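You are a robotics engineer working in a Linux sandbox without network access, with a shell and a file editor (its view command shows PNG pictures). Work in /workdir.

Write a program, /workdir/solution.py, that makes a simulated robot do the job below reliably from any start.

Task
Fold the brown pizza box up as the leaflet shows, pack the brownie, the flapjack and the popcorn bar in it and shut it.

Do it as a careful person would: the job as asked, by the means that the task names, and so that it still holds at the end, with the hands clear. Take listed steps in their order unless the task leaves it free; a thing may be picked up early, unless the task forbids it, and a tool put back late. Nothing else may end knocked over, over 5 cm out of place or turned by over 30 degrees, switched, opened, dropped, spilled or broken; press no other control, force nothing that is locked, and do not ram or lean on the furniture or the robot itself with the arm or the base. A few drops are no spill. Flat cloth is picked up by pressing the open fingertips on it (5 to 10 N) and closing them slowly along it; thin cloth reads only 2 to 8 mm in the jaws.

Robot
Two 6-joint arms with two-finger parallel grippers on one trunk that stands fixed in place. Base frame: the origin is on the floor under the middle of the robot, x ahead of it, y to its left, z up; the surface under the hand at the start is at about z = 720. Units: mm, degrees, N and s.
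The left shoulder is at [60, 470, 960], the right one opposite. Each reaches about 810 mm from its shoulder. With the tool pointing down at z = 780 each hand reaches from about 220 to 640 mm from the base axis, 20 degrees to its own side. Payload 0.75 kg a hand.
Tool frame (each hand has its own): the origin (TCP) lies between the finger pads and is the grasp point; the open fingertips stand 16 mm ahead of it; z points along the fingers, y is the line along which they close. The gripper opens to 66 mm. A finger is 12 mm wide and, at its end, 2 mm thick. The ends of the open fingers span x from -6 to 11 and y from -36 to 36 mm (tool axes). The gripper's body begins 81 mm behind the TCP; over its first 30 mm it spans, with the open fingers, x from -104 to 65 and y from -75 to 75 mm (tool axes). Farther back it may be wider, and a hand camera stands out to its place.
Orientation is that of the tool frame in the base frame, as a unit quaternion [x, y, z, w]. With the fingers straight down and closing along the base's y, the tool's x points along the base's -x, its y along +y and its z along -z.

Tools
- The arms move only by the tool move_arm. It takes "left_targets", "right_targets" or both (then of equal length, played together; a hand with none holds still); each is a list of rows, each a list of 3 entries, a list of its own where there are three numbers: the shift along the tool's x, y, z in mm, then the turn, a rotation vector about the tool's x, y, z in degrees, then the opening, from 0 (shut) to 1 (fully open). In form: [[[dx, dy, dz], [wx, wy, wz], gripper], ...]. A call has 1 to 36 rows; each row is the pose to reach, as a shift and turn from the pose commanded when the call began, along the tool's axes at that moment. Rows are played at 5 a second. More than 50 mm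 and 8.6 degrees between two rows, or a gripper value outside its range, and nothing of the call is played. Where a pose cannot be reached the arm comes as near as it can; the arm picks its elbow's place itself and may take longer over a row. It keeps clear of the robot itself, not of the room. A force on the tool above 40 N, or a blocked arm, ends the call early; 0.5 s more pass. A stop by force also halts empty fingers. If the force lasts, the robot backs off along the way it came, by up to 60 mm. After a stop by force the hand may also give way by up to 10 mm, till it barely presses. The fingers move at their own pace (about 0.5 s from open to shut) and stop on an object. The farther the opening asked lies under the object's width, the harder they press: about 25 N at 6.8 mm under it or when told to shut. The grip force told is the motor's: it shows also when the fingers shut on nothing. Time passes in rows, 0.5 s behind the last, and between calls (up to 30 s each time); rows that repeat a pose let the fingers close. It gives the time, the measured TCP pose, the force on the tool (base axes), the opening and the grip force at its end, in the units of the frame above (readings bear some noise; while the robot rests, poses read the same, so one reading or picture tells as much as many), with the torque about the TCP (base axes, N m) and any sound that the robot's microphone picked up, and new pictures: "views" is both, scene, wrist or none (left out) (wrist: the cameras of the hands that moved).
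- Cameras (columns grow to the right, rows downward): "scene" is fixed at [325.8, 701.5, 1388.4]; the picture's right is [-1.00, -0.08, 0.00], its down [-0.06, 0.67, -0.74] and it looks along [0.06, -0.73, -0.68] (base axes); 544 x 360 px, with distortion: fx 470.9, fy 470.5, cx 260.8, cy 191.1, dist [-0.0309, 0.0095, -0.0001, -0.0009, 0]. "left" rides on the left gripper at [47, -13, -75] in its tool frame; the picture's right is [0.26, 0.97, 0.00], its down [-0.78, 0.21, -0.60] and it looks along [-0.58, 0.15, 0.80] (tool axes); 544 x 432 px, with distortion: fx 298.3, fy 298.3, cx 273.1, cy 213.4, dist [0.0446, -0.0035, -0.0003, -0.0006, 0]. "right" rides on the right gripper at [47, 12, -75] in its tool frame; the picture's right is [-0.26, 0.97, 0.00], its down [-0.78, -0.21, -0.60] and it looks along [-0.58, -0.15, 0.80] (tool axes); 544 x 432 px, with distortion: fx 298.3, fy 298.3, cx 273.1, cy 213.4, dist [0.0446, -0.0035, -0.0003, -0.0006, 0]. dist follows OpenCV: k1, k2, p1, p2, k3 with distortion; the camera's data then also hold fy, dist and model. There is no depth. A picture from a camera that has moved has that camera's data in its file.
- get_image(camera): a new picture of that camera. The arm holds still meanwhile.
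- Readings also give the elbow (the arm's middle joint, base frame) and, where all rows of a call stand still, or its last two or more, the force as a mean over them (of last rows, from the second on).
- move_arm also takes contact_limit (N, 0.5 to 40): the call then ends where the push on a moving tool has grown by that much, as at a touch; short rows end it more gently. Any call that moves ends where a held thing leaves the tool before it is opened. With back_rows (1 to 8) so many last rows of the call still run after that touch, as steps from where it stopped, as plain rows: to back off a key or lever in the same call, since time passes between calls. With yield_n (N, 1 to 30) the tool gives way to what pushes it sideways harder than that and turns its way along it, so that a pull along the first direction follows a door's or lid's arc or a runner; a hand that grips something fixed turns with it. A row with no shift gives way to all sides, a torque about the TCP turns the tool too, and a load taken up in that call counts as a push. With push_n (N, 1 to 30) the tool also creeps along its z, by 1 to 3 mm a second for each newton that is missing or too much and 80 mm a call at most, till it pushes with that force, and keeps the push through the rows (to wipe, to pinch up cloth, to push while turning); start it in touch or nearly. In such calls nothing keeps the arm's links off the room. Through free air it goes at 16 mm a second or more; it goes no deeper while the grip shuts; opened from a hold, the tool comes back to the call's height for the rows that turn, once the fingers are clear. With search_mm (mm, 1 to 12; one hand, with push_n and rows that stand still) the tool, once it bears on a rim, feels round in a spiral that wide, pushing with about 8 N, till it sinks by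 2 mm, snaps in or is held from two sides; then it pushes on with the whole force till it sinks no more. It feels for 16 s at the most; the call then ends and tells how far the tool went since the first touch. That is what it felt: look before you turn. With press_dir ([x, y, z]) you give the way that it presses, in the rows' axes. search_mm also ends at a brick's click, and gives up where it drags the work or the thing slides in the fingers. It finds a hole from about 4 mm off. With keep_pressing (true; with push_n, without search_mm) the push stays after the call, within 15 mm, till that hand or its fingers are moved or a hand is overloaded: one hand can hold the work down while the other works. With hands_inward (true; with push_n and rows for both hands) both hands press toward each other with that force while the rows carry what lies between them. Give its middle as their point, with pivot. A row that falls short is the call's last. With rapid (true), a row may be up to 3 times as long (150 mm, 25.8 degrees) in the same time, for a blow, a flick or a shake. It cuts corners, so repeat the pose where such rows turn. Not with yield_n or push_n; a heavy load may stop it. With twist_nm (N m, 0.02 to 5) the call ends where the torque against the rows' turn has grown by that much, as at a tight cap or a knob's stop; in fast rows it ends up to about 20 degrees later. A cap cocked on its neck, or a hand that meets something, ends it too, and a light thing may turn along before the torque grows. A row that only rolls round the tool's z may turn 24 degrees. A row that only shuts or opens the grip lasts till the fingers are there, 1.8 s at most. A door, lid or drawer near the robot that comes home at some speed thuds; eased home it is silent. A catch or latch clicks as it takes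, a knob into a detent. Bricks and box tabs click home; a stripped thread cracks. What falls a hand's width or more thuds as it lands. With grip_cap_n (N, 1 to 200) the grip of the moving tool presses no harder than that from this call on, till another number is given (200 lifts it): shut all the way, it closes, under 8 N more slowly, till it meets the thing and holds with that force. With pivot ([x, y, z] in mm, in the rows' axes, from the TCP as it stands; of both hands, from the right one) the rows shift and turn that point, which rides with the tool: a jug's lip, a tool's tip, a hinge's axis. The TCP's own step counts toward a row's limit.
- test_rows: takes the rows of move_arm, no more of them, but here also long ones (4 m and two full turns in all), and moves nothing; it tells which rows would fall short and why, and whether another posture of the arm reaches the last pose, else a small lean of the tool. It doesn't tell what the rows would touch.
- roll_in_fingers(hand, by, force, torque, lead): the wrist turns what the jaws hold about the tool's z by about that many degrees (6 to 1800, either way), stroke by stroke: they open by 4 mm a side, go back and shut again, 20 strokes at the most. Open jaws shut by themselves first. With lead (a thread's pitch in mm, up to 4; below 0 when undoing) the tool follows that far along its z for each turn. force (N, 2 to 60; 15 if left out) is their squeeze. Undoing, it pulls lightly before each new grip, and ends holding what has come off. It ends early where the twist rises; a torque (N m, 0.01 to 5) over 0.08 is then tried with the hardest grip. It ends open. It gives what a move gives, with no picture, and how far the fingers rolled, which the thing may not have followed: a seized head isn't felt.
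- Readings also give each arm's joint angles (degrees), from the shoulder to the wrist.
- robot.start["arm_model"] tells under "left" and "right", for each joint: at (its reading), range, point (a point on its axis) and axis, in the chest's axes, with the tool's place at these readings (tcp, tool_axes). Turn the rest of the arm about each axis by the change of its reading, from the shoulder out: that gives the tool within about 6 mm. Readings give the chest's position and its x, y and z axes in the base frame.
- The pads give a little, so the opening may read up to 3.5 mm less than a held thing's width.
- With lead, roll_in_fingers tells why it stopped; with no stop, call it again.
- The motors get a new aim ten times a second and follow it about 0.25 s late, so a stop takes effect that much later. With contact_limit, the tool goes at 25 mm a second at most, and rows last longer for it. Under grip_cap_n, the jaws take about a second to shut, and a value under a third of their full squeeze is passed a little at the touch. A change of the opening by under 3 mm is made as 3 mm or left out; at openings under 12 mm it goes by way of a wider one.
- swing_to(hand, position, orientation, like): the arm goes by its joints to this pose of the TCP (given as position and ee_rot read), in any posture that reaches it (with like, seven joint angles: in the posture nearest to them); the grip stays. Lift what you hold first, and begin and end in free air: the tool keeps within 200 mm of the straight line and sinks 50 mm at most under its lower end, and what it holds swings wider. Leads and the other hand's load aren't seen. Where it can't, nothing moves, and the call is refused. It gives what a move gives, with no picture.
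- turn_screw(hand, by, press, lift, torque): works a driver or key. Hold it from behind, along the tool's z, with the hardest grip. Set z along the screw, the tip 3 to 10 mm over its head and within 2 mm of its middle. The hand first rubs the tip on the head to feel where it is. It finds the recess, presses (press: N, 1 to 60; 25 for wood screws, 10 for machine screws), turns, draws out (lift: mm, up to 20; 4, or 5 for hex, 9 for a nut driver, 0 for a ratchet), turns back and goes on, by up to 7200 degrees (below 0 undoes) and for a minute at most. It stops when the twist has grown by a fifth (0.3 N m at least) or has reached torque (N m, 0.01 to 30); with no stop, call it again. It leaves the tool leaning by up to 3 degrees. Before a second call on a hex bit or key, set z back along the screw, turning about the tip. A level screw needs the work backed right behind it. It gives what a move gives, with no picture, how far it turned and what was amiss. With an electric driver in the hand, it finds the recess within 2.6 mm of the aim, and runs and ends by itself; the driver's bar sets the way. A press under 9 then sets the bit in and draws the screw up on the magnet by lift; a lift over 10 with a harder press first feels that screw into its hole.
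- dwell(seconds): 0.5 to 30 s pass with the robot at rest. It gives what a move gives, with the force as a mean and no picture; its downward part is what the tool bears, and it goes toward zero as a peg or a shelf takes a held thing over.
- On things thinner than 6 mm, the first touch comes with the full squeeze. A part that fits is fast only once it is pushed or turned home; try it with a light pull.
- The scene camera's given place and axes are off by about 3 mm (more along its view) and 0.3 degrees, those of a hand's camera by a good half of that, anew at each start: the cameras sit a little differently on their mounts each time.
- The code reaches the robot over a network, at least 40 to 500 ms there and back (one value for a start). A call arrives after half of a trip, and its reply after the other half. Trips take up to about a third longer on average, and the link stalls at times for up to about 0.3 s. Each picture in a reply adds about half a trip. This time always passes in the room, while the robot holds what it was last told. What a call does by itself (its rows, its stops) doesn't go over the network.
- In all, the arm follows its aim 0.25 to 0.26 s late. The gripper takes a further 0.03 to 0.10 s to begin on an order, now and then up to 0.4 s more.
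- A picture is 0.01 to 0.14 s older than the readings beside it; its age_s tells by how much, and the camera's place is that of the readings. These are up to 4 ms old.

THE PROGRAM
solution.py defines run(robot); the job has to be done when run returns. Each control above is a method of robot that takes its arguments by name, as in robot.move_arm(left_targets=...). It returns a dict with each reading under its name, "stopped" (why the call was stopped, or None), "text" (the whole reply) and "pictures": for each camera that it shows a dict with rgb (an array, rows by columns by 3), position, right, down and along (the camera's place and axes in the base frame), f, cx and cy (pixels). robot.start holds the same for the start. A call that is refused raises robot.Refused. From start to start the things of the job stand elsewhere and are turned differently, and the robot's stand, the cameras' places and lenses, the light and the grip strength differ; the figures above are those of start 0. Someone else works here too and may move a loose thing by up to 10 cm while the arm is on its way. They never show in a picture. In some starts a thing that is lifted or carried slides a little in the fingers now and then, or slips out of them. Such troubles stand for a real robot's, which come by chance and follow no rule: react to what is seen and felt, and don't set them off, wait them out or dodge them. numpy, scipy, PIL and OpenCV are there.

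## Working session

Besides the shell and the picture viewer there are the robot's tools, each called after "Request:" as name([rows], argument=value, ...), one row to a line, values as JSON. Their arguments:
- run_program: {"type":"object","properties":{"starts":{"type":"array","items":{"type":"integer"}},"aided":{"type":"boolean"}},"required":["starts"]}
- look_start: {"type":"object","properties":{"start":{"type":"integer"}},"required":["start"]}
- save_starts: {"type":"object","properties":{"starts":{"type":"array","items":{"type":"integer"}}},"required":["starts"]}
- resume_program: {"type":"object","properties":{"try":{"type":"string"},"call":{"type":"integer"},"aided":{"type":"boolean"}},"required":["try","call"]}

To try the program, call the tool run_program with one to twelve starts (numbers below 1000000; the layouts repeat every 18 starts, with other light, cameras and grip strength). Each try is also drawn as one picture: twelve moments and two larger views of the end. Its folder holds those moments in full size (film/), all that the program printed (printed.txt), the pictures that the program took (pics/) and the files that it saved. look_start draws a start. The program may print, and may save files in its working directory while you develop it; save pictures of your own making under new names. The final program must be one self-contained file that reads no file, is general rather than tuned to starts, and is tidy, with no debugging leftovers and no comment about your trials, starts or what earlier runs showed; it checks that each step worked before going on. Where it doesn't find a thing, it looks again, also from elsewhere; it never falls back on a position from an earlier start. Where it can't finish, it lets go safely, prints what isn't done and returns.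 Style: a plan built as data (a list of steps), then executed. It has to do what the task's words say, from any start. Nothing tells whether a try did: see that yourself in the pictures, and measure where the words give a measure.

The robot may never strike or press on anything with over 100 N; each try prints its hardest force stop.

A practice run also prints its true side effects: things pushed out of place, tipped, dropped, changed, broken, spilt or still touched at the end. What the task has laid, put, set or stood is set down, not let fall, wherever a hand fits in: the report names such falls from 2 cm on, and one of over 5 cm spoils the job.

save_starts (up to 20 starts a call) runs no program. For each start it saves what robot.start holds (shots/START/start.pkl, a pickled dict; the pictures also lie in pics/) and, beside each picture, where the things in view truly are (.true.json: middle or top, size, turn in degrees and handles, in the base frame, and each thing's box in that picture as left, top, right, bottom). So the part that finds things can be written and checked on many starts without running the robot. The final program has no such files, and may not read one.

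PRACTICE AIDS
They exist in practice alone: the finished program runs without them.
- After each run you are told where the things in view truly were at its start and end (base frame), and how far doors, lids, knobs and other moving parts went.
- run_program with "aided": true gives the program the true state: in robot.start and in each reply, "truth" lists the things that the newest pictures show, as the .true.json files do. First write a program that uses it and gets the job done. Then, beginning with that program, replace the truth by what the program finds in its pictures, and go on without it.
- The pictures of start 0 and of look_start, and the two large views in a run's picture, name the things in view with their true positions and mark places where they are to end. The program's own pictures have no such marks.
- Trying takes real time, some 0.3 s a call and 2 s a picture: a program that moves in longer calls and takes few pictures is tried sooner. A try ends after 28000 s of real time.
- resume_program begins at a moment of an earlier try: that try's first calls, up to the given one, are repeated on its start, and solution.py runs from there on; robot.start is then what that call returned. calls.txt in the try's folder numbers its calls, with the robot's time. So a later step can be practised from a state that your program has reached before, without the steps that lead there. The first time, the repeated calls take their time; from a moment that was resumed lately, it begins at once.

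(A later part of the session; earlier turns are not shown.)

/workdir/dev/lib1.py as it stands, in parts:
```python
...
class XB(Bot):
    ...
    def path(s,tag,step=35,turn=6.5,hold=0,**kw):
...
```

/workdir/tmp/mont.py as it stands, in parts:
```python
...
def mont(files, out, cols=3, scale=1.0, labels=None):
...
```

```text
Stopped because the box is not to be found. Not done: pack the brownie; pack the flapjack; pack the popcorn bar; shut the lid.

start 116: the program ran to its end; ended at 1854 s after 711 calls; force stops 0; side effects: none; picture: runs/037_start116/film.png
truly, at the start (base frame, mm): brown pizza box middle [327.0, -141.0, 721.0], turned 154.0 degrees; brownie middle [301.0, 289.0, 736.0], turned -130.0 degrees; brown pizza box inside top [327.0, -142.0, 723.0], turned 154.0 degrees; flapjack middle [354.0, 243.0, 736.0], turned -134.0 degrees; popcorn bar middle [406.0, 196.0, 736.0], turned -131.0 degrees; small baking tray middle [354.0, 243.0, 723.0], turned -132.0 degrees; brown pizza box right front ear middle [280.0, 14.0, 721.0], turned to -0.0 degrees (shut 90.0, open 0.0); brown pizza box right side middle [228.0, -91.0, 721.0], turned to 0.0 degrees (shut 90.0, open 0.0); brown pizza box front wall middle [379.0, -36.0, 721.0], turned to -0.0 degrees (shut 90.0, open 0.0); brown pizza box wall top middle [391.0, -11.0, 721.0], turned to -0.0 degrees (shut 90.0, open 0.0); brown pizza box inner wall middle [403.0, 13.0, 721.0], turned to 0.0 degrees (shut 90.0, open 0.0); brown pizza box left front ear middle [479.0, -84.0, 721.0], turned to -0.0 degrees (shut 90.0, open 0.0); brown pizza box left side middle [427.0, -190.0, 721.0], turned to 0.0 degrees (shut 90.0, open 0.0); brown pizza box back wall middle [276.0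, -245.0, 721.0], turned to -0.0 degrees (shut 90.0, open 0.0); wooden tray middle [450.0, 698.0, 737.0], turned -90.0 degrees; brown pizza box left back ear middle [376.0, -293.0, 721.0], turned to 0.0 degrees (shut 90.0, open 0.0)
truly, at the end (base frame, mm): brown pizza box inside top [402.0, -40.0, 723.0], turned -178.0 degrees; brown pizza box wall top middle [400.0, 50.0, 771.0], turned to 86.9 degrees (shut 90.0, open 0.0); brown pizza box front wall middle [400.0, 54.0, 746.0], turned to 89.4 degrees (shut 90.0, open 0.0); brown pizza box inner wall middle [400.0, 46.0, 747.0], turned to 92.3 degrees (shut 90.0, open 0.0); brown pizza box lid flap middle [400.0, 42.0, 748.0], turned to 86.5 degrees (shut 90.0, open 0.0); brown pizza box lid middle [403.0, -45.0, 769.0], turned to 93.2 degrees (shut 90.0, open 0.0); brown pizza box left lid wing middle [484.0, -40.0, 750.0], turned to 90.7 degrees (shut 90.0, open 0.0); brown pizza box right lid wing middle [322.0, -45.0, 750.0], turned to 93.7 degrees (shut 90.0, open 0.0); brown pizza box left side middle [488.0, -35.0, 746.0], turned to 91.4 degrees (shut 90.0, open 0.0); brown pizza box right side middle [316.0, -41.0, 746.0], turned to 89.6 degrees (shut 90.0, open 0.0); brown pizza box back wall middle [405.0, -131.0, 746.0], turned to 87.5 degrees (shut 90.0, open 0.0); small baking tray middle [354.0, 243.0, 723.0], turned -132.0 degrees; leaflet middle [634.0, -165.0, 853.0], turned -88.0 degrees
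truly, parts that move: brown pizza box right front ear turns from 90 (shut) to 0 (open) degrees: -0 at the start, -30.5 to 160 on the way, 89.6 at the end; brown pizza box right side turns from 90 (shut) to 0 (open) degrees: 0 at the start, 0 to 147.3 on the way, 89.6 at the end; brown pizza box front wall turns from 90 (shut) to 0 (open) degrees: -0 at the start, -0.2 to 90.5 on the way, 89.4 at the end; brown pizza box wall top turns from 90 (shut) to 0 (open) degrees: -0 at the start, -0.1 to 97.2 on the way, 86.9 at the end; brown pizza box inner wall turns from 90 (shut) to 0 (open) degrees: 0 at the start, -1.3 to 106.9 on the way, 92.3 at the end; brown pizza box left front ear turns from 90 (shut) to 0 (open) degrees: -0 at the start, -36.7 to 157.4 on the way, 89.6 at the end; brown pizza box left side turns from 90 (shut) to 0 (open) degrees: 0 at the start, 0 to 148.9 on the way, 91.4 at the end; brown pizza box back wall turns from 90 (shut) to 0 (open) degrees: -0 at the start, -0.4 to 90.6 on the way, 87.5 at the end
The box is folded, packed and shut.

start 119: the program ran to its end; ended at 1198 s after 488 calls; force stops 0; side effects: none; picture: runs/037_start119/film.png
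truly, at the start (base frame, mm): brown pizza box middle [345.0, -84.0, 721.0], turned 170.0 degrees; brownie middle [389.0, 250.0, 736.0], turned -56.0 degrees; brown pizza box inside top [345.0, -86.0, 723.0], turned 170.0 degrees; flapjack middle [449.0, 287.0, 736.0], turned -60.0 degrees; popcorn bar middle [508.0, 325.0, 736.0], turned -57.0 degrees; brown pizza box right side middle [236.0, -66.0, 721.0], turned to 0.0 degrees (shut 90.0, open 0.0); brown pizza box right front ear middle [256.0, 50.0, 721.0], turned to -0.0 degrees (shut 90.0, open 0.0); small baking tray middle [449.0, 287.0, 723.0], turned -58.0 degrees; brown pizza box front wall middle [365.0, 30.0, 721.0], turned to -0.0 degrees (shut 90.0, open 0.0); brown pizza box wall top middle [370.0, 58.0, 721.0], turned to -0.0 degrees (shut 90.0, open 0.0); brown pizza box inner wall middle [374.0, 85.0, 721.0], turned to 0.0 degrees (shut 90.0, open 0.0); brown pizza box right back ear middle [216.0, -180.0, 721.0], turned to 0.0 degrees (shut 90.0, open 0.0); brown pizza box back wall middle [326.0, -199.0, 721.0], turned to -0.0 degrees (shut 90.0, open 0.0); brown pizza box left side middle [455.0, -103.0, 721.0], turned to 0.0 degrees (shut 90.0, open 0.0); brown pizza box left front ear middle [475.0, 13.0, 721.0], turned to -0.0 degrees (shut 90.0, open 0.0); brown pizza box left back ear middle [435.0, -217.0, 721.0], turned to 0.0 degrees (shut 90.0, open 0.0)
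truly, at the end (base frame, mm): brown pizza box inside top [404.0, -33.0, 723.0], turned 180.0 degrees; brown pizza box wall top middle [404.0, 57.0, 771.0], turned to 88.2 degrees (shut 90.0, open 0.0); brown pizza box front wall middle [404.0, 61.0, 746.0], turned to 89.4 degrees (shut 90.0, open 0.0); brown pizza box inner wall middle [404.0, 53.0, 747.0], turned to 91.0 degrees (shut 90.0, open 0.0); brown pizza box lid flap middle [404.0, 49.0, 747.0], turned to 86.3 degrees (shut 90.0, open 0.0); brown pizza box lid middle [404.0, -38.0, 769.0], turned to 93.5 degrees (shut 90.0, open 0.0); brown pizza box left lid wing middle [485.0, -35.0, 750.0], turned to 92.3 degrees (shut 90.0, open 0.0); brown pizza box right lid wing middle [323.0, -35.0, 750.0], turned to 93.9 degrees (shut 90.0, open 0.0); brown pizza box left side middle [489.0, -31.0, 746.0], turned to 91.4 degrees (shut 90.0, open 0.0); brown pizza box right side middle [317.0, -31.0, 746.0], turned to 89.8 degrees (shut 90.0, open 0.0); brown pizza box back wall middle [404.0, -124.0, 746.0], turned to 87.7 degrees (shut 90.0, open 0.0); small baking tray middle [449.0, 287.0, 723.0], turned -58.0 degrees; leaflet middle [704.0, -103.0, 853.0], turned -92.0 degrees
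truly, parts that move: brown pizza box right side turns from 90 (shut) to 0 (open) degrees: 0 at the start, 0 to 150 on the way, 89.8 at the end; brown pizza box right front ear turns from 90 (shut) to 0 (open) degrees: -0 at the start, -41.3 to 156.7 on the way, 89.6 at the end; brown pizza box front wall turns from 90 (shut) to 0 (open) degrees: -0 at the start, -0.2 to 90.5 on the way, 89.4 at the end; brown pizza box wall top turns from 90 (shut) to 0 (open) degrees: -0 at the start, -0 to 98 on the way, 88.2 at the end; brown pizza box inner wall turns from 90 (shut) to 0 (open) degrees: 0 at the start, -1.2 to 109.9 on the way, 91 at the end; brown pizza box right back ear turns from 90 (shut) to 0 (open) degrees: 0 at the start, -41.3 to 172 on the way, 91.2 at the end; brown pizza box back wall turns from 90 (shut) to 0 (open) degrees: -0 at the start, -0.3 to 90.7 on the way, 87.7 at the end; brown pizza box left side turns from 90 (shut) to 0 (open) degrees: 0 at the start, 0 to 157.9 on the way, 91.4 at the end
The box is folded, packed and shut.

start 120: the program ran to its end; ended at 1744 s after 604 calls; force stops 0; side effects: none; picture: runs/037_start120/film.png
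truly, at the start (base frame, mm): brown pizza box middle [366.0, -72.0, 721.0], turned -162.0 degrees; brownie middle [421.0, 251.0, 736.0], turned 42.0 degrees; brown pizza box inside top [366.0, -74.0, 723.0], turned -162.0 degrees; flapjack middle [376.0, 305.0, 736.0], turned 38.0 degrees; popcorn bar middle [332.0, 358.0, 736.0], turned 41.0 degrees; small baking tray middle [376.0, 305.0, 723.0], turned 40.0 degrees; brown pizza box right front ear middle [224.0, 6.0, 721.0], turned to -0.0 degrees (shut 90.0, open 0.0); brown pizza box front wall middle [330.0, 39.0, 721.0], turned to -0.0 degrees (shut 90.0, open 0.0); brown pizza box right side middle [260.0, -106.0, 721.0], turned to 0.0 degrees (shut 90.0, open 0.0); brown pizza box wall top middle [322.0, 65.0, 721.0], turned to -0.0 degrees (shut 90.0, open 0.0); brown pizza box inner wall middle [313.0, 91.0, 721.0], turned to 0.0 degrees (shut 90.0, open 0.0); brown pizza box left front ear middle [435.0, 74.0, 721.0], turned to -0.0 degrees (shut 90.0, open 0.0); brown pizza box left side middle [472.0, -38.0, 721.0], turned to 0.0 degrees (shut 90.0, open 0.0); brown pizza box right back ear middle [296.0, -216.0, 721.0], turned to 0.0 degrees (shut 90.0, open 0.0); brown pizza box back wall middle [402.0, -183.0, 721.0], turned to -0.0 degrees (shut 90.0, open 0.0); brown pizza box left back ear middle [507.0, -148.0, 721.0], turned to 0.0 degrees (shut 90.0, open 0.0)
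truly, at the end (base frame, mm): brown pizza box inside top [415.0, -30.0, 723.0], turned 178.0 degrees; brown pizza box wall top middle [419.0, 60.0, 771.0], turned to 87.4 degrees (shut 90.0, open 0.0); brown pizza box front wall middle [419.0, 63.0, 746.0], turned to 89.4 degrees (shut 90.0, open 0.0); brown pizza box inner wall middle [419.0, 56.0, 747.0], turned to 91.8 degrees (shut 90.0, open 0.0); brown pizza box lid flap middle [418.0, 52.0, 748.0], turned to 86.5 degrees (shut 90.0, open 0.0); brown pizza box lid middle [415.0, -35.0, 769.0], turned to 93.3 degrees (shut 90.0, open 0.0); brown pizza box right lid wing middle [334.0, -29.0, 750.0], turned to 92.1 degrees (shut 90.0, open 0.0); brown pizza box left lid wing middle [496.0, -36.0, 750.0], turned to 92.7 degrees (shut 90.0, open 0.0); brown pizza box right side middle [329.0, -25.0, 746.0], turned to 90.5 degrees (shut 90.0, open 0.0); brown pizza box left side middle [501.0, -32.0, 746.0], turned to 91.0 degrees (shut 90.0, open 0.0); brown pizza box back wall middle [411.0, -121.0, 746.0], turned to 87.5 degrees (shut 90.0, open 0.0); small baking tray middle [377.0, 304.0, 723.0], turned 40.0 degrees; leaflet middle [693.0, -146.0, 853.0], turned -80.0 degrees
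truly, parts that move: brown pizza box right front ear turns from 90 (shut) to 0 (open) degrees: -0 at the start, -55.5 to 160.6 on the way, 89.6 at the end; brown pizza box front wall turns from 90 (shut) to 0 (open) degrees: -0 at the start, -0.9 to 90.5 on the way, 89.4 at the end; brown pizza box right side turns from 90 (shut) to 0 (open) degrees: 0 at the start, 0 to 153.9 on the way, 90.5 at the end; brown pizza box wall top turns from 90 (shut) to 0 (open) degrees: -0 at the start, -0.1 to 98.3 on the way, 87.4 at the end; brown pizza box inner wall turns from 90 (shut) to 0 (open) degrees: 0 at the start, 0 to 109.8 on the way, 91.8 at the end; brown pizza box left front ear turns from 90 (shut) to 0 (open) degrees: -0 at the start, -73.8 to 164.7 on the way, 89.6 at the end; brown pizza box left side turns from 90 (shut) to 0 (open) degrees: 0 at the start, 0 to 159.4 on the way, 91 at the end; brown pizza box right back ear turns from 90 (shut) to 0 (open) degrees: 0 at the start, -55.4 to 171.1 on the way, 90.1 at the end
The box is folded, packed and shut.

start 123: the program ran to its end; ended at 1721 s after 662 calls; force stops 1, the hardest at 40 N; side effects: none; picture: runs/037_start123/film.png
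truly, at the start (base frame, mm): brown pizza box middle [306.0, -102.0, 721.0], turned -173.0 degrees; brownie middle [410.0, 308.0, 736.0], turned -156.0 degrees; brown pizza box inside top [306.0, -104.0, 723.0], turned -173.0 degrees; flapjack middle [436.0, 243.0, 736.0], turned -160.0 degrees; popcorn bar middle [462.0, 178.0, 736.0], turned -157.0 degrees; brown pizza box left side middle [416.0, -89.0, 721.0], turned to 0.0 degrees (shut 90.0, open 0.0); brown pizza box left back ear middle [430.0, -203.0, 721.0], turned to 0.0 degrees (shut 90.0, open 0.0); brown pizza box left front ear middle [402.0, 28.0, 721.0], turned to -0.0 degrees (shut 90.0, open 0.0); brown pizza box back wall middle [320.0, -218.0, 721.0], turned to -0.0 degrees (shut 90.0, open 0.0); brown pizza box front wall middle [292.0, 13.0, 721.0], turned to -0.0 degrees (shut 90.0, open 0.0); brown pizza box wall top middle [288.0, 41.0, 721.0], turned to -0.0 degrees (shut 90.0, open 0.0); leaflet middle [649.0, -148.0, 853.0], turned -82.0 degrees; small baking tray middle [436.0, 243.0, 723.0], turned -158.0 degrees; brown pizza box inner wall middle [285.0, 68.0, 721.0], turned to 0.0 degrees (shut 90.0, open 0.0); brown pizza box left lid wing middle [434.0, -319.0, 721.0], turned to 0.0 degrees (shut 90.0, open 0.0); brown pizza box lid middle [334.0, -328.0, 721.0], turned to 0.0 degrees (shut 90.0, open 0.0)
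truly, at the end (base frame, mm): brown pizza box inside top [387.0, -42.0, 723.0], turned -179.0 degrees; brown pizza box wall top middle [386.0, 48.0, 771.0], turned to 88.1 degrees (shut 90.0, open 0.0); brown pizza box lid flap middle [386.0, 40.0, 751.0], turned to 87.3 degrees (shut 90.0, open 0.0); brown pizza box front wall middle [386.0, 51.0, 746.0], turned to 89.4 degrees (shut 90.0, open 0.0); brown pizza box inner wall middle [386.0, 44.0, 747.0], turned to 91.1 degrees (shut 90.0, open 0.0); brown pizza box lid middle [387.0, -48.0, 771.0], turned to 92.3 degrees (shut 90.0, open 0.0); brown pizza box left lid wing middle [467.0, -43.0, 752.0], turned to 96.4 degrees (shut 90.0, open 0.0); brown pizza box right lid wing middle [307.0, -45.0, 752.0], turned to 93.8 degrees (shut 90.0, open 0.0); brown pizza box left side middle [473.0, -39.0, 746.0], turned to 91.4 degrees (shut 90.0, open 0.0); brown pizza box right side middle [301.0, -41.0, 746.0], turned to 89.8 degrees (shut 90.0, open 0.0); brown pizza box back wall middle [388.0, -133.0, 746.0], turned to 87.5 degrees (shut 90.0, open 0.0); small baking tray middle [436.0, 243.0, 723.0], turned -158.0 degrees; leaflet middle [651.0, -147.0, 853.0], turned -82.0 degrees
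truly, parts that move: brown pizza box left side turns from 90 (shut) to 0 (open) degrees: 0 at the start, 0 to 146.6 on the way, 91.4 at the end; brown pizza box left back ear turns from 90 (shut) to 0 (open) degrees: 0 at the start, -27.9 to 172 on the way, 90.6 at the end; brown pizza box left front ear turns from 90 (shut) to 0 (open) degrees: -0 at the start, -27.9 to 165.5 on the way, 89.6 at the end; brown pizza box back wall turns from 90 (shut) to 0 (open) degrees: -0 at the start, -0.6 to 90.6 on the way, 87.5 at the end; brown pizza box front wall turns from 90 (shut) to 0 (open) degrees: -0 at the start, -1 to 90.5 on the way, 89.4 at the end; brown pizza box wall top turns from 90 (shut) to 0 (open) degrees: -0 at the start, -0 to 97.5 on the way, 88.1 at the end; brown pizza box inner wall turns from 90 (shut) to 0 (open) degrees: 0 at the start, -1.5 to 108.7 on the way, 91.1 at the end; brown pizza box left lid wing turns from 90 (shut) to 0 (open) degrees: 0 at the start, 0 to 172 on the way, 96.4 at the end
The box is folded, packed and shut.

start 124: the program ran to its end; ended at 1431 s after 582 calls; force stops 0; side effects: none; picture: runs/037_start124/film.png
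truly, at the start (base frame, mm): brown pizza box middle [494.0, -207.0, 721.0], turned 172.0 degrees; brownie middle [539.0, 196.0, 736.0], turned -118.0 degrees; brown pizza box inside top [494.0, -209.0, 723.0], turned 172.0 degrees; flapjack middle [600.0, 161.0, 736.0], turned -122.0 degrees; popcorn bar middle [661.0, 126.0, 736.0], turned -119.0 degrees; brown pizza box right front ear middle [402.0, -74.0, 721.0], turned to -0.0 degrees (shut 90.0, open 0.0); brown pizza box right side middle [384.0, -191.0, 721.0], turned to 0.0 degrees (shut 90.0, open 0.0); small baking tray middle [600.0, 161.0, 723.0], turned -120.0 degrees; brown pizza box inner wall middle [519.0, -37.0, 721.0], turned to 0.0 degrees (shut 90.0, open 0.0); brown pizza box front wall middle [511.0, -92.0, 721.0], turned to -0.0 degrees (shut 90.0, open 0.0); brown pizza box right back ear middle [367.0, -305.0, 721.0], turned to 0.0 degrees (shut 90.0, open 0.0); brown pizza box wall top middle [515.0, -64.0, 721.0], turned to -0.0 degrees (shut 90.0, open 0.0); brown pizza box back wall middle [477.0, -322.0, 721.0], turned to -0.0 degrees (shut 90.0, open 0.0); brown pizza box left front ear middle [621.0, -107.0, 721.0], turned to -0.0 degrees (shut 90.0, open 0.0); brown pizza box left side middle [604.0, -223.0, 721.0], turned to 0.0 degrees (shut 90.0, open 0.0); brown pizza box right lid wing middle [360.0, -420.0, 721.0], turned to 0.0 degrees (shut 90.0, open 0.0)
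truly, at the end (base frame, mm): brown pizza box inside top [427.0, -25.0, 723.0], turned 173.0 degrees; brown pizza box wall top middle [438.0, 64.0, 771.0], turned to 86.5 degrees (shut 90.0, open 0.0); brown pizza box front wall middle [438.0, 68.0, 746.0], turned to 89.4 degrees (shut 90.0, open 0.0); brown pizza box inner wall middle [438.0, 61.0, 747.0], turned to 92.6 degrees (shut 90.0, open 0.0); brown pizza box lid flap middle [437.0, 56.0, 747.0], turned to 86.2 degrees (shut 90.0, open 0.0); brown pizza box lid middle [426.0, -30.0, 769.0], turned to 93.6 degrees (shut 90.0, open 0.0); brown pizza box right lid wing middle [346.0, -18.0, 750.0], turned to 92.5 degrees (shut 90.0, open 0.0); brown pizza box left lid wing middle [508.0, -37.0, 750.0], turned to 91.7 degrees (shut 90.0, open 0.0); brown pizza box left side middle [513.0, -34.0, 746.0], turned to 91.4 degrees (shut 90.0, open 0.0); brown pizza box right side middle [342.0, -13.0, 746.0], turned to 91.3 degrees (shut 90.0, open 0.0); brown pizza box back wall middle [416.0, -115.0, 746.0], turned to 87.5 degrees (shut 90.0, open 0.0); small baking tray middle [600.0, 161.0, 723.0], turned -120.0 degrees; leaflet middle [765.0, -209.0, 853.0], turned -83.0 degrees
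truly, parts that move: brown pizza box right front ear turns from 90 (shut) to 0 (open) degrees: -0 at the start, -41.5 to 154.5 on the way, 89.6 at the end; brown pizza box right side turns from 90 (shut) to 0 (open) degrees: 0 at the start, 0 to 150 on the way, 91.3 at the end; brown pizza box inner wall turns from 90 (shut) to 0 (open) degrees: 0 at the start, -1.5 to 109.9 on the way, 92.6 at the end; brown pizza box front wall turns from 90 (shut) to 0 (open) degrees: -0 at the start, -1 to 90.5 on the way, 89.4 at the end; brown pizza box right back ear turns from 90 (shut) to 0 (open) degrees: 0 at the start, -41.5 to 172 on the way, 90.4 at the end; brown pizza box wall top turns from 90 (shut) to 0 (open) degrees: -0 at the start, -0.2 to 97.7 on the way, 86.5 at the end; brown pizza box back wall turns from 90 (shut) to 0 (open) degrees: -0 at the start, -0.5 to 90.6 on the way, 87.5 at the end; brown pizza box left front ear turns from 90 (shut) to 0 (open) degrees: -0 at the start, -39.6 to 163.4 on the way, 89.6 at the end
The box is folded, packed and shut.

start 125: the program ran to its end; ended at 1488 s after 633 calls; force stops 0; side effects: none; picture: runs/037_start125/film.png
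truly, at the start (base frame, mm): brown pizza box middle [374.0, -255.0, 721.0], turned -164.0 degrees; brownie middle [400.0, 74.0, 736.0], turned -45.0 degrees; brown pizza box inside top [374.0, -257.0, 723.0], turned -164.0 degrees; flapjack middle [451.0, 122.0, 736.0], turned -49.0 degrees; popcorn bar middle [502.0, 170.0, 736.0], turned -46.0 degrees; brown pizza box front wall middle [342.0, -143.0, 721.0], turned to -0.0 degrees (shut 90.0, open 0.0); brown pizza box wall top middle [335.0, -116.0, 721.0], turned to -0.0 degrees (shut 90.0, open 0.0); brown pizza box right side middle [267.0, -285.0, 721.0], turned to 0.0 degrees (shut 90.0, open 0.0); brown pizza box left side middle [481.0, -225.0, 721.0], turned to 0.0 degrees (shut 90.0, open 0.0); brown pizza box inner wall middle [327.0, -90.0, 721.0], turned to 0.0 degrees (shut 90.0, open 0.0); brown pizza box right front ear middle [235.0, -172.0, 721.0], turned to -0.0 degrees (shut 90.0, open 0.0); brown pizza box left front ear middle [449.0, -112.0, 721.0], turned to -0.0 degrees (shut 90.0, open 0.0); brown pizza box back wall middle [405.0, -367.0, 721.0], turned to -0.0 degrees (shut 90.0, open 0.0); brown pizza box right back ear middle [298.0, -397.0, 721.0], turned to 0.0 degrees (shut 90.0, open 0.0); brown pizza box left back ear middle [512.0, -337.0, 721.0], turned to 0.0 degrees (shut 90.0, open 0.0); small baking tray middle [451.0, 122.0, 723.0], turned -47.0 degrees
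truly, at the end (base frame, mm): brown pizza box inside top [342.0, -88.0, 723.0], turned 162.0 degrees; brown pizza box wall top middle [370.0, -2.0, 771.0], turned to 88.9 degrees (shut 90.0, open 0.0); brown pizza box front wall middle [371.0, 1.0, 746.0], turned to 89.4 degrees (shut 90.0, open 0.0); brown pizza box lid flap middle [367.0, -10.0, 749.0], turned to 86.8 degrees (shut 90.0, open 0.0); brown pizza box inner wall middle [369.0, -6.0, 746.0], turned to 90.2 degrees (shut 90.0, open 0.0); brown pizza box lid middle [340.0, -93.0, 770.0], turned to 92.9 degrees (shut 90.0, open 0.0); brown pizza box left lid wing middle [418.0, -115.0, 751.0], turned to 94.2 degrees (shut 90.0, open 0.0); small baking tray middle [453.0, 131.0, 723.0], turned -45.0 degrees; brown pizza box right lid wing middle [264.0, -65.0, 751.0], turned to 91.7 degrees (shut 90.0, open 0.0); brown pizza box left side middle [424.0, -113.0, 746.0], turned to 91.5 degrees (shut 90.0, open 0.0); brown pizza box right side middle [260.0, -59.0, 746.0], turned to 90.1 degrees (shut 90.0, open 0.0); brown pizza box back wall middle [314.0, -174.0, 746.0], turned to 87.5 degrees (shut 90.0, open 0.0)
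truly, parts that move: brown pizza box front wall turns from 90 (shut) to 0 (open) degrees: -0 at the start, -0.3 to 90.5 on the way, 89.4 at the end; brown pizza box wall top turns from 90 (shut) to 0 (open) degrees: -0 at the start, -0 to 97.6 on the way, 88.9 at the end; brown pizza box right side turns from 90 (shut) to 0 (open) degrees: 0 at the start, 0 to 157.6 on the way, 90.1 at the end; brown pizza box left side turns from 90 (shut) to 0 (open) degrees: 0 at the start, 0 to 160 on the way, 91.5 at the end; brown pizza box inner wall turns from 90 (shut) to 0 (open) degrees: 0 at the start, -1.4 to 109.5 on the way, 90.2 at the end; brown pizza box right front ear turns from 90 (shut) to 0 (open) degrees: -0 at the start, -68.1 to 161.4 on the way, 89.6 at the end; brown pizza box left front ear turns from 90 (shut) to 0 (open) degrees: -0 at the start, -75.6 to 165.8 on the way, 89.6 at the end; brown pizza box back wall turns from 90 (shut) to 0 (open) degrees: -0 at the start, -0.4 to 90.6 on the way, 87.5 at the end
The box is folded, packed and shut.
```

```bash
cd /workdir; ls runs/037_start115 runs/037_start115/film; ls runs/037_start115/pics | tail -60 | tr '\n' ' '; tail -60 runs/037_start115/calls.txt | cut -c1-160
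```

```text
runs/037_start115:
calls.txt
film
film.png
pics
printed.txt
solution.py

runs/037_start115/film:
00_0s.png
01_68s.png
02_150s.png
03_263s.png
04_461s.png
05_578s.png
06_653s.png
07_778s.png
08_917s.png
09_1062s.png
10_1135s.png
11_1180s.png
409_left.json 409_left.png 410_right.json 410_right.png 419_right.json 419_right.png 420_left.json 420_left.png 421_scene.json 421_scene.png 424_left.json 424_left.png 425_right.json 425_right.png 433_right.json 433_right.png 434_left.json 434_left.png 436_left.json 436_left.png 437_scene.json 437_scene.png 440_left.json 440_left.png 442_left.json 442_left.png 452_left.json 452_left.png 453_right.json 453_right.png 461_left.json 461_left.png 462_right.json 462_right.png 463_scene.json 463_scene.png 466_left.json 466_left.png 467_right.json 467_right.png 468_scene.json 468_scene.png 471_right.json 471_right.png 472_left.json 472_left.png 473_scene.json 473_scene.png 476_left.json 476_left.png 477_right.json 477_right.png 478_scene.json 478_scene.png 481_right.json 481_right.png 482_left.json 482_left.png 483_scene.json 483_scene.png 387 1030.9 s move_arm
388 1033.1 s move_arm
389 1034.6 s move_arm
390 1042.6 s move_arm
391 1045.9 s move_arm
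392 1050.1 s move_arm
393 1053.2 s move_arm
394 1053.4 s get_image
395 1053.8 s get_image
396 1061.1 s move_arm
397 1061.4 s get_image
398 1061.7 s get_image
399 1069.1 s move_arm
400 1071.9 s move_arm
401 1072.1 s get_image
402 1074.3 s move_arm
403 1074.5 s get_image
404 1076.2 s move_arm
405 1077.5 s move_arm
406 1078.8 s move_arm
407 1080.2 s move_arm
408 1081.7 s move_arm
409 1083.0 s move_arm
410 1086.0 s move_arm
411 1087.7 s move_arm
412 1093.7 s move_arm
413 1093.9 s get_image
414 1094.2 s get_image
415 1095.4 s move_arm
416 1101.0 s move_arm
417 1102.8 s move_arm
418 1105.0 s move_arm
419 1108.8 s move_arm
420 1110.5 s move_arm
421 1112.2 s move_arm
422 1112.5 s get_image
423 1112.8 s get_image
424 1113.1 s get_image
425 1116.3 s move_arm
426 1119.0 s move_arm
427 1119.3 s get_image
428 1119.6 s get_image
429 1120.0 s get_image
430 1128.6 s move_arm
431 1133.7 s move_arm
432 1134.0 s get_image
433 1134.3 s get_image
434 1134.7 s get_image
435 1147.0 s move_arm
436 1151.4 s move_arm
437 1151.6 s get_image
438 1151.9 s get_image
439 1152.3 s get_image
440 1162.5 s move_arm
441 1168.8 s move_arm
442 1169.1 s get_image
443 1169.5 s get_image
444 1169.8 s get_image
445 1178.2 s move_arm
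446 1179.9 s move_arm
```

View /workdir/runs/037_start115/film.png

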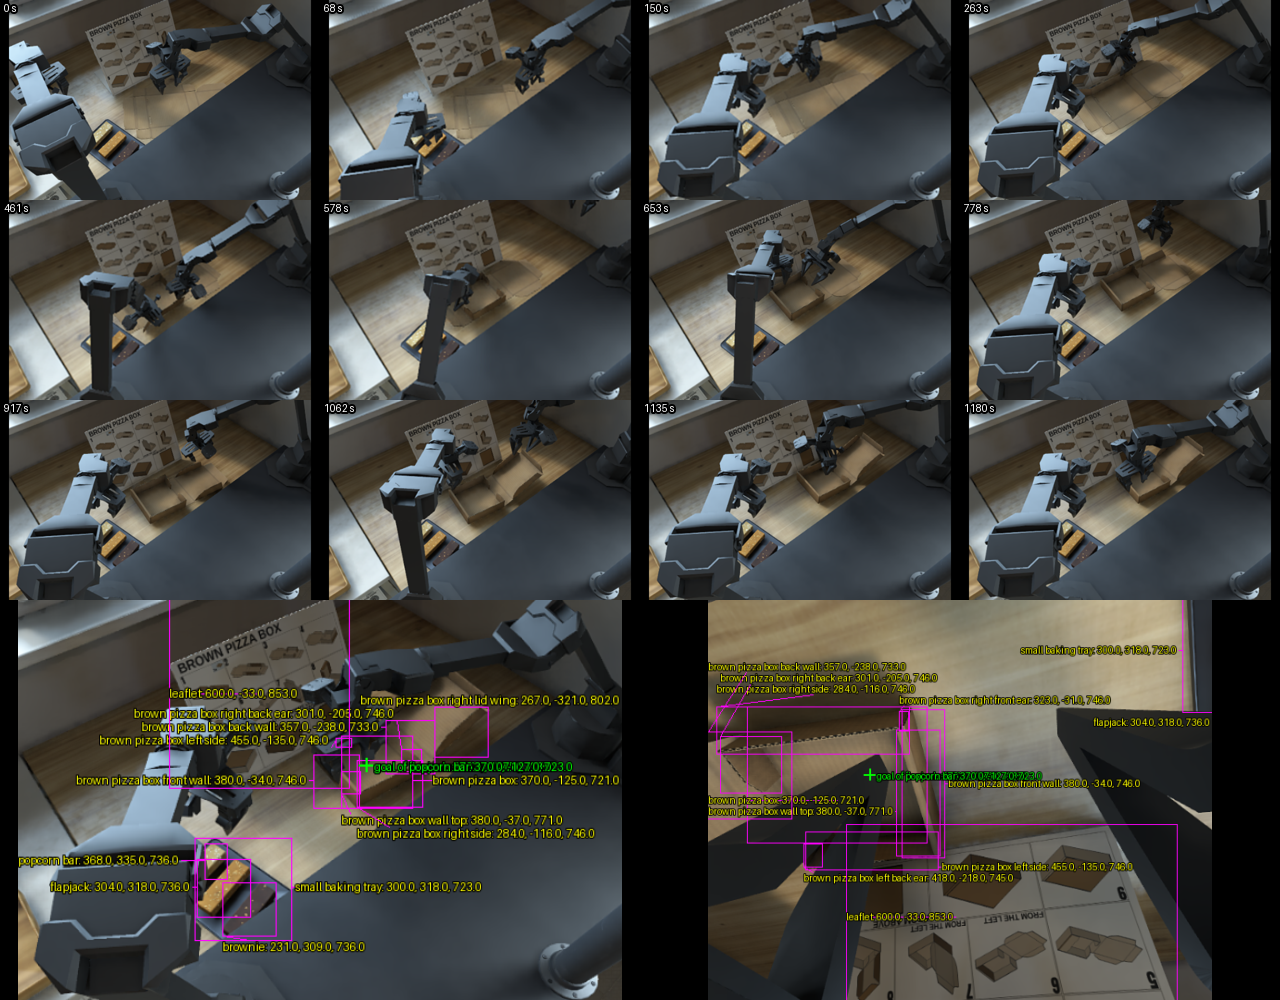

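```bash
cd /workdir; cat > tmp/vp.py <<'E'
import sys,glob; sys.path.insert(0,'tmp')
from mont import *
f=[x for p in sys.argv[2].split(',') for x in sorted(glob.glob(f'runs/{sys.argv[1]}/pics/{p}*.png'))]; sc=float(sys.argv[4])
ims=[cv2.resize((255*(cv2.imread(i)/255)**.75).astype('uint8'),None,fx=sc,fy=sc,interpolation=cv2.INTER_AREA) for i in f]
mont(ims,'tmp/a.png',int(sys.argv[3]),1,[x.split('/')[-1][:-4] for x in f])
E
python3 tmp/vp.py 037_start115 436,437,452,453,461,462,463,466,467,471,476,481 4 0.8; cat runs/037_start115/pics/466_left.json | tr -d ' \n' | cut -c1-1200; echo; sed -n '/^class Tracker/,/^def places_around/p' src/p4_track.py; sed -n '/^class View/,/def sample/p' src/p3_view.py
```

```text
{"position":[311.8,179.8,1018.2],"right":[0.8737,0.4836,0.0532],"down":[0.3809,-0.748,0.5436],"along":[0.3026,-0.4547,-0.8377],"f":298.3,"cx":273.1,"cy":213.4,"fy":298.3,"dist":[0.0446,-0.0035,-0.0003,-0.0006,0],"model":"radial","age_s":0.039}

class Tracker:
    """Estimates the box's state together with the errors of the arms' and cameras' readings."""
    BOX = slice(0, Box.SIZE)
    PART = {name: slice(Box.SIZE + 6 * k, Box.SIZE + 6 * k + 6) for k, name in enumerate(CAMERAS)}
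    PLAY, FAIR, GOOD = vec(1.0, 1.0, 1.0, 0.3, 0.3, 0.3), 0.5, 0.7
    WOBBLE = np.array([1.0 if panel.name in ("back", "lid", "top", "inner") else 3.5 for panel in PANELS[1:]])

    def __init__(self, mounts):
        self.mounts = mounts
        self.forget()

    def forget(self):
        self.spread = block_diag(np.eye(Box.SIZE) * 0.01, *map(joint_error_spread, HANDS),
                                 np.diag(vec(3, 3, 4, 0.3, 0.3, 0.3) ** 2))
        self.state = np.zeros(len(self.spread))

    @property
    def box(self):
        return Box(self.state[self.BOX])

    def expect(self, box, doubt):
        """Takes the box to be about in this state; a doubt of zero keeps what is known."""
        self.state[self.BOX] = box.state
        for i in np.flatnonzero(doubt):
            self.spread[i, i] += doubt[i] ** 2

    def true_joints(self, hand, q, state=None):
        return q + np.radians((self.state if state is None else state)[self.PART[hand]])

    def aim(self, view, state, play):
        """Puts the view's camera in its true place; gives a point and its twist per unit of each error."""
        per_degree = np.diag([1, 1, 1, *[np.radians(1)] * 3])
        if view.name in HANDS:
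            q = self.true_joints(view.name, view.joints[view.name], state)
            pos, rot = forward(view.name, q)
            pos, rot = pos + play[:3], spin(np.radians(play[3:])) @ rot
            view.eye, view.axes = pos + rot @ self.mounts[view.name][0], rot @ self.mounts[view.name][1]
            return pos, np.hstack([np.radians(jacobian(view.name, q)), per_degree])
        looseness = vec(2, 2, 2, 0, 0, 0)
        error = state[self.PART["scene"]] + looseness * play
        view.eye, view.axes = view.mount[0] + error[:3], spin(np.radians(error[3:])) @ view.mount[1]
        return view.eye, np.hstack([per_degree, np.diag(looseness)])

    def prepare(self, view, screens=()):
        self.aim(view, self.state, np.zeros(6))
        shapes = [PLATFORM_BLOCK, *screens]
        for hand in HANDS:
            pieces = arm_shapes(hand, self.true_joints(hand, view.joints[hand]), view.opening[hand])
            shapes += pieces[:2] if hand == view.name else pieces
        view.cover(shapes)
        return view

    @staticmethod
    def strokes_in(view, box, panels=None):
        """The strokes that the view shows: their numbers, middles and pixels, and which are dark lines."""
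        rims, dark = STROKES.seen_from(box, view.eye)
        chosen = np.arange(len(dark)) if panels is None else np.flatnonzero(panels[STROKES.panel])
        points = STROKES.place(box, rims, chosen)
        pixels, middles = view.project(points), points[:, 0].mean(1)
        shown = view.sample(view.clear, pixels[:, 0, ::4]).all(1) & ((middles - view.eye) @ view.axes[:, 2] > 30)
        shown &= np.linalg.norm(pixels[:, 0, -1] - pixels[:, 0, 0], axis=1) > 2.5
        shown[shown] = ~box.hides(view.eye, middles[shown])
        return chosen[shown], middles[shown], pixels[shown], dark[chosen[shown]]

    @staticmethod
    def box_rates(box, chosen, middles, rates):
        """Pixels that each stroke moves for each unit of the box's state."""
        columns = [rates[:, 0], rates[:, 1], np.cross(middles - box.origin, rates)[:, 2] * np.radians(1)]
        for i, panel in enumerate(PANELS[1:], 1):
            moment = np.cross(middles - box.corners(panel.name)[0], rates) @ box.rots[i] @ panel.axis
            columns.append(moment * np.radians(1) * CARRIES[i, STROKES.panel[chosen]])
        return np.stack(columns, 1)

    def refine(self, views, rounds=9, panels=None, unknown_place=False):
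        """Draws the model onto the pictures' lines, searching ever nearer as the doubt shrinks."""
        known = len(self.state)
        prior = np.r_[self.state, np.zeros(6 * len(views))]
        window = np.diag(np.r_[np.zeros(known), np.tile(self.PLAY ** 2, len(views))])
        window[:known, :known] = self.spread
        firmness = np.linalg.inv(window + np.diag(np.arange(len(prior)) < 3) * 1e4 * unknown_place)
        state = prior.copy()
        for _ in range(rounds):
            box, parts = Box(state[self.BOX]), []
            for k, view in enumerate(views):
                own = np.arange(known + 6 * k, known + 6 * k + 6)
                centre, twists = self.aim(view, state, state[own])
                chosen, middles, pixels, dark = self.strokes_in(view, box, panels)
                if len(chosen) == 0:
                    continue
                rates = pixel_rates(view, middles, stroke_normals(pixels))
                jac = np.zeros((len(chosen), len(state)))
                jac[:, self.BOX] = self.box_rates(box, chosen, middles, rates)
                jac[:, np.r_[self.PART[view.name], own]] = (
                    -np.hstack([rates, np.cross(middles - centre, rates)]) @ twists)
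                noise = np.hypot(0.7, 0.5 * np.linalg.norm(rates, axis=1))
                reach = np.minimum(np.sqrt(((jac @ window) * jac).sum(1) + noise ** 2), 14)
                parts.append((jac, noise, reach, *view.offsets(pixels, dark, reach)[1:]))
            if not parts:
                return
            jac, noise, reach, ways, weights = map(np.concatenate, zip(*parts))
            step = np.zeros(len(state))
            for narrow in (1.5, 1.0, 0.7, 0.5, 0.4):
                width = np.maximum(narrow * reach, 1.7 * noise)
                trust = 0.4 * weights / noise ** 2 / (1 + ((ways - jac @ step) / width) ** 2) ** 2
                spread = np.linalg.inv(firmness + (jac.T * (trust * 1.7 * noise / width)) @ jac)
                step = spread @ (jac.T @ (trust * 1.7 * noise / width * ways) + firmness @ (prior - state))
            state += step
            window = 0.4 * window + 0.6 * spread
        self.state, self.spread = state[:known], spread[:known, :known]
        for view, play in zip(views, state[known:].reshape(-1, 6)):
            self.aim(view, self.state, play)

    def support(self, views, panels=None):
        """For each panel: how many of its strokes lie on lines in the hands' views, and how many should show."""
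        box, sums = self.box, np.zeros((2, len(PANELS)))
        for view in views:
            chosen, _, pixels, dark = self.strokes_in(view, box, panels)
            if len(chosen) and view.name in HANDS:
                np.add.at(sums.T, STROKES.panel[chosen], np.c_[view.peaks(pixels, dark), np.ones(len(chosen))])
        return sums

    def likely_places(self, views, panels, slid):
        """The places within `slid` mm at which these panels' strokes meet the most lines."""
        box, step = self.box, 1.8 + slid / 35
        places, scores = places_around(box.state[:3], slid, 0.3 * slid, step, step / 2.2), 0
        for view in views:
            rims = STROKES.place(box, STROKES.seen_from(box, view.eye)[0], panels[STROKES.panel])[:, 0, ::8]
            rims = rims[~box.hides(view.eye, rims.mean(1))][::1 if view.name in HANDS else 2]
            scores += place_scores(partial(view.evidence, slack=step), box.to_box(rims), places)
        return [Box(np.r_[place, box.state[3:]]) for place in best_apart(places, scores, (1, 1, 2), 2.2 * step, 3)]

    def scan(self, views, ranges):
        """Sets the first of these hinges, and the others together, to where their panels meet the most lines."""
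        box, moved = self.box, CARRIES[[INDEX[name] for name in ranges]].any(0)
        low, high = np.array(list(ranges.values()), float).T
        lever = 190 if moved[INDEX["lid"]] else 80 if moved[INDEX["front"]] else 50
        slack = 1.5 if len(ranges) == 1 else 2.5 + lever / 40
        shares = [np.linspace(0, 1, int(np.radians(span.sum()) * lever / slack) + 1)
                  for span in np.split(high - low, [1])]
        boxes = [box.folded(dict(zip(ranges, low + (high - low) * np.r_[first, [others] * (len(ranges) - 1)])))
                 for first, others in product(*shares)]
        ends = np.array([STROKES.place(box, STROKES.points[:, None, ::8], moved[STROKES.panel])[:, 0] for box in boxes])
        scores = -0.004 * np.array([abs(other.state - box.state).sum() for other in boxes])
        for view in views:
            hidden = box.hides(view.eye, ends.mean(2).reshape(-1, 3), ~moved).reshape(len(boxes), -1)
            pivot, end = view.project(box.corners(next(iter(ranges)))[[0, -1]])
            hidden |= abs((view.project(ends.mean(2)) - pivot) @ (unit(end - pivot)[::-1] * (1, -1))) < 5
            scores += (view.evidence(ends, slack + 0.5) * ~hidden).sum(1) * (1 if view.name in HANDS else 0.5)
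        self.state[self.BOX] = boxes[scores.argmax()].state

    def fit(self, views, box, ranges, slid):
        """Draws the box onto the views from this state; gives the support of each panel."""
        loose = np.array([panel.name in ranges for panel in PANELS])
        wobble = (abs(box.state[3:]) > 2) * self.WOBBLE * (1 if slid > 5 else 0.2)
        self.expect(box, np.r_[min(slid, 2.5) * vec(1, 1, 0.4), wobble])
        if ranges:
            errors, known = self.state[Box.SIZE:].copy(), self.spread
            self.refine(views, 3, ~CARRIES[loose].any(0), slid > 5)
            for names in [ranges] * (len(ranges) > 1) + [[name] for name in ranges]:
                self.scan(views, {name: ranges[name] for name in names})
            self.state[Box.SIZE:], self.spread = errors, known
            self.expect(self.box, np.r_[0, 0, 3 * loose])
        self.refine(views, 9 if slid < 1 else 6, unknown_place=slid > 5)
        return self.support(views)

    def mend(self, views, found, shown):
        """Looks for the standing panels that have been pushed out of their places."""
        for i in np.flatnonzero((found < 0.45 * shown) & (shown > 4) & (self.box.rots[:, 2, 2] < 0.9)):
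            name, state, spread = PANELS[i].name, self.state.copy(), self.spread.copy()
            if self.WOBBLE[i - 1] > 1:
                self.scan(views, {name: (self.box[name] - 45, self.box[name] + 25)})
                self.expect(self.box, 3 * (np.arange(Box.SIZE) == 2 + i))
                self.refine(views, 3, CARRIES[i])
                now, count = self.support(views, CARRIES[i]).sum(1)
                if now < 0.6 * count or now < found[CARRIES[i]].sum() + 2.5:
                    self.state, self.spread = state, spread

    def locate(self, views, ranges, slid, guesses=()):
        """Finds the box within `slid` mm and its hinges within their ranges; tells whether it did."""
        fixed = ~CARRIES[[INDEX[name] for name in ranges]].any(0)
        before = best = self.state, self.spread, np.zeros((2, 1))
        for box in guesses or (self.likely_places(views, fixed, slid) if slid > 5 else [self.box]):
            self.state, self.spread = before[0].copy(), before[1].copy()
            support = self.fit(views, box, ranges, slid)
            if (support - best[2]).sum(1) @ (1, -self.FAIR) > 0 and support[0].sum() > 6:
                best = self.state, self.spread, support
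                if support.sum(1) @ (1, -self.GOOD) > 2:
                    break
        self.state, self.spread, support = best
        if best is not before and slid > 5:
            self.mend(views, *support)
        return best is not before


def places_around(middle, reach, swing, step, turn_step):
class View:
    """One picture with its camera's place, and how strongly lines show in it."""

    def __init__(self, name, reply):
        picture = reply["pictures"][name]
        self.name, self.rgb = name, np.asarray(picture["rgb"], np.uint8)
        self.lens = np.array([[picture["f"], 0, picture["cx"]],
                              [0, picture.get("fy", picture["f"]), picture["cy"]], [0, 0, 1]])
        self.distortion = np.array(picture.get("dist", np.zeros(5)), float)
        self.eye = np.array(picture["position"], float)
        self.axes = spin(rotvec(np.column_stack([picture[key] for key in ("right", "down", "along")])))
        self.joints = {hand: read_joints(reply, hand) for hand in HANDS}
        self.opening = {hand: reply[hand + "_grip_width"] for hand in HANDS}
        pos, rot = forward(name, self.joints[name]) if name in HANDS else (np.zeros(3), np.eye(3))
        self.mount = (self.eye - pos) @ rot, rot.T @ self.axes
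        self.clear, self.charts = np.ones(self.rgb.shape[:2], np.uint8), {}
        self.filter()

    def filter(self):
        red, green, blue = np.log(self.rgb.astype(np.float32) + 8).transpose(2, 0, 1)
        light = (red + green + blue) / 3
        self.colours = cv2.blur(np.dstack([light, red - green, green - blue]), (5, 5))[::2, ::2].copy()
        slopes = []
        for channel, blur, least in ((light, 1.1, 2e-3), (green - blue, 1.6, 7e-4), (red - green, 1.6, 5e-4)):
            down, across = np.gradient(cv2.GaussianBlur(channel, (0, 0), blur))
            noise = max(1.5 * min(np.median(abs(across)), np.median(abs(down))), least)
            slopes.append((across / noise, down / noise))
        self.slopes = [np.dstack(part).astype(np.float32) for part in zip(*slopes)]
        self.bends = []
        for blur in (1.6, 3.2):
            down, across = np.gradient(cv2.GaussianBlur(light, (0, 0), blur))
            bend = np.dstack([np.gradient(across, axis=1), np.gradient(across, axis=0), np.gradient(down, axis=0)])
            self.bends.append((bend * blur ** 2 / 0.003).astype(np.float32))

    def project(self, points):
        local = (points - self.eye) @ self.axes
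        x, y = np.moveaxis(local[..., :2] / np.maximum(local[..., 2:], 1.0), -1, 0)
        k1, k2, p1, p2 = self.distortion[:4]
        r = np.minimum(x * x + y * y, 2.5)
        gain = 1 + k1 * r + k2 * r * r + np.clip(2 * (p1 * y + p2 * x), -0.01, 0.01)
        return np.stack([x * gain + p2 * r, y * gain + p1 * r], -1) * self.lens.diagonal()[:2] + self.lens[:2, 2]

    def cover(self, shapes):
        """Marks the pixels as unusable that these convex shapes may hide."""
        self.clear[:] = 1
        for shape in shapes:
            depth = (shape - self.eye) @ self.axes[:, 2] - 8
            ahead = depth > 0
            cuts = [a + (b - a) * da / (da - db) for a, da in zip(shape[ahead], depth[ahead])
                    for b, db in zip(shape[~ahead], depth[~ahead])]
            if ahead.any():
                pixels = np.clip(self.project(np.array([*shape[ahead], *cuts])), -2e4, 2e4)
                cv2.fillConvexPoly(self.clear, cv2.convexHull(pixels.astype(np.int32)), 0)
        self.clear = cv2.erode(self.clear, np.ones((11, 11), np.uint8), borderValue=0)

    @staticmethod
    def sample(image, pixels):
```

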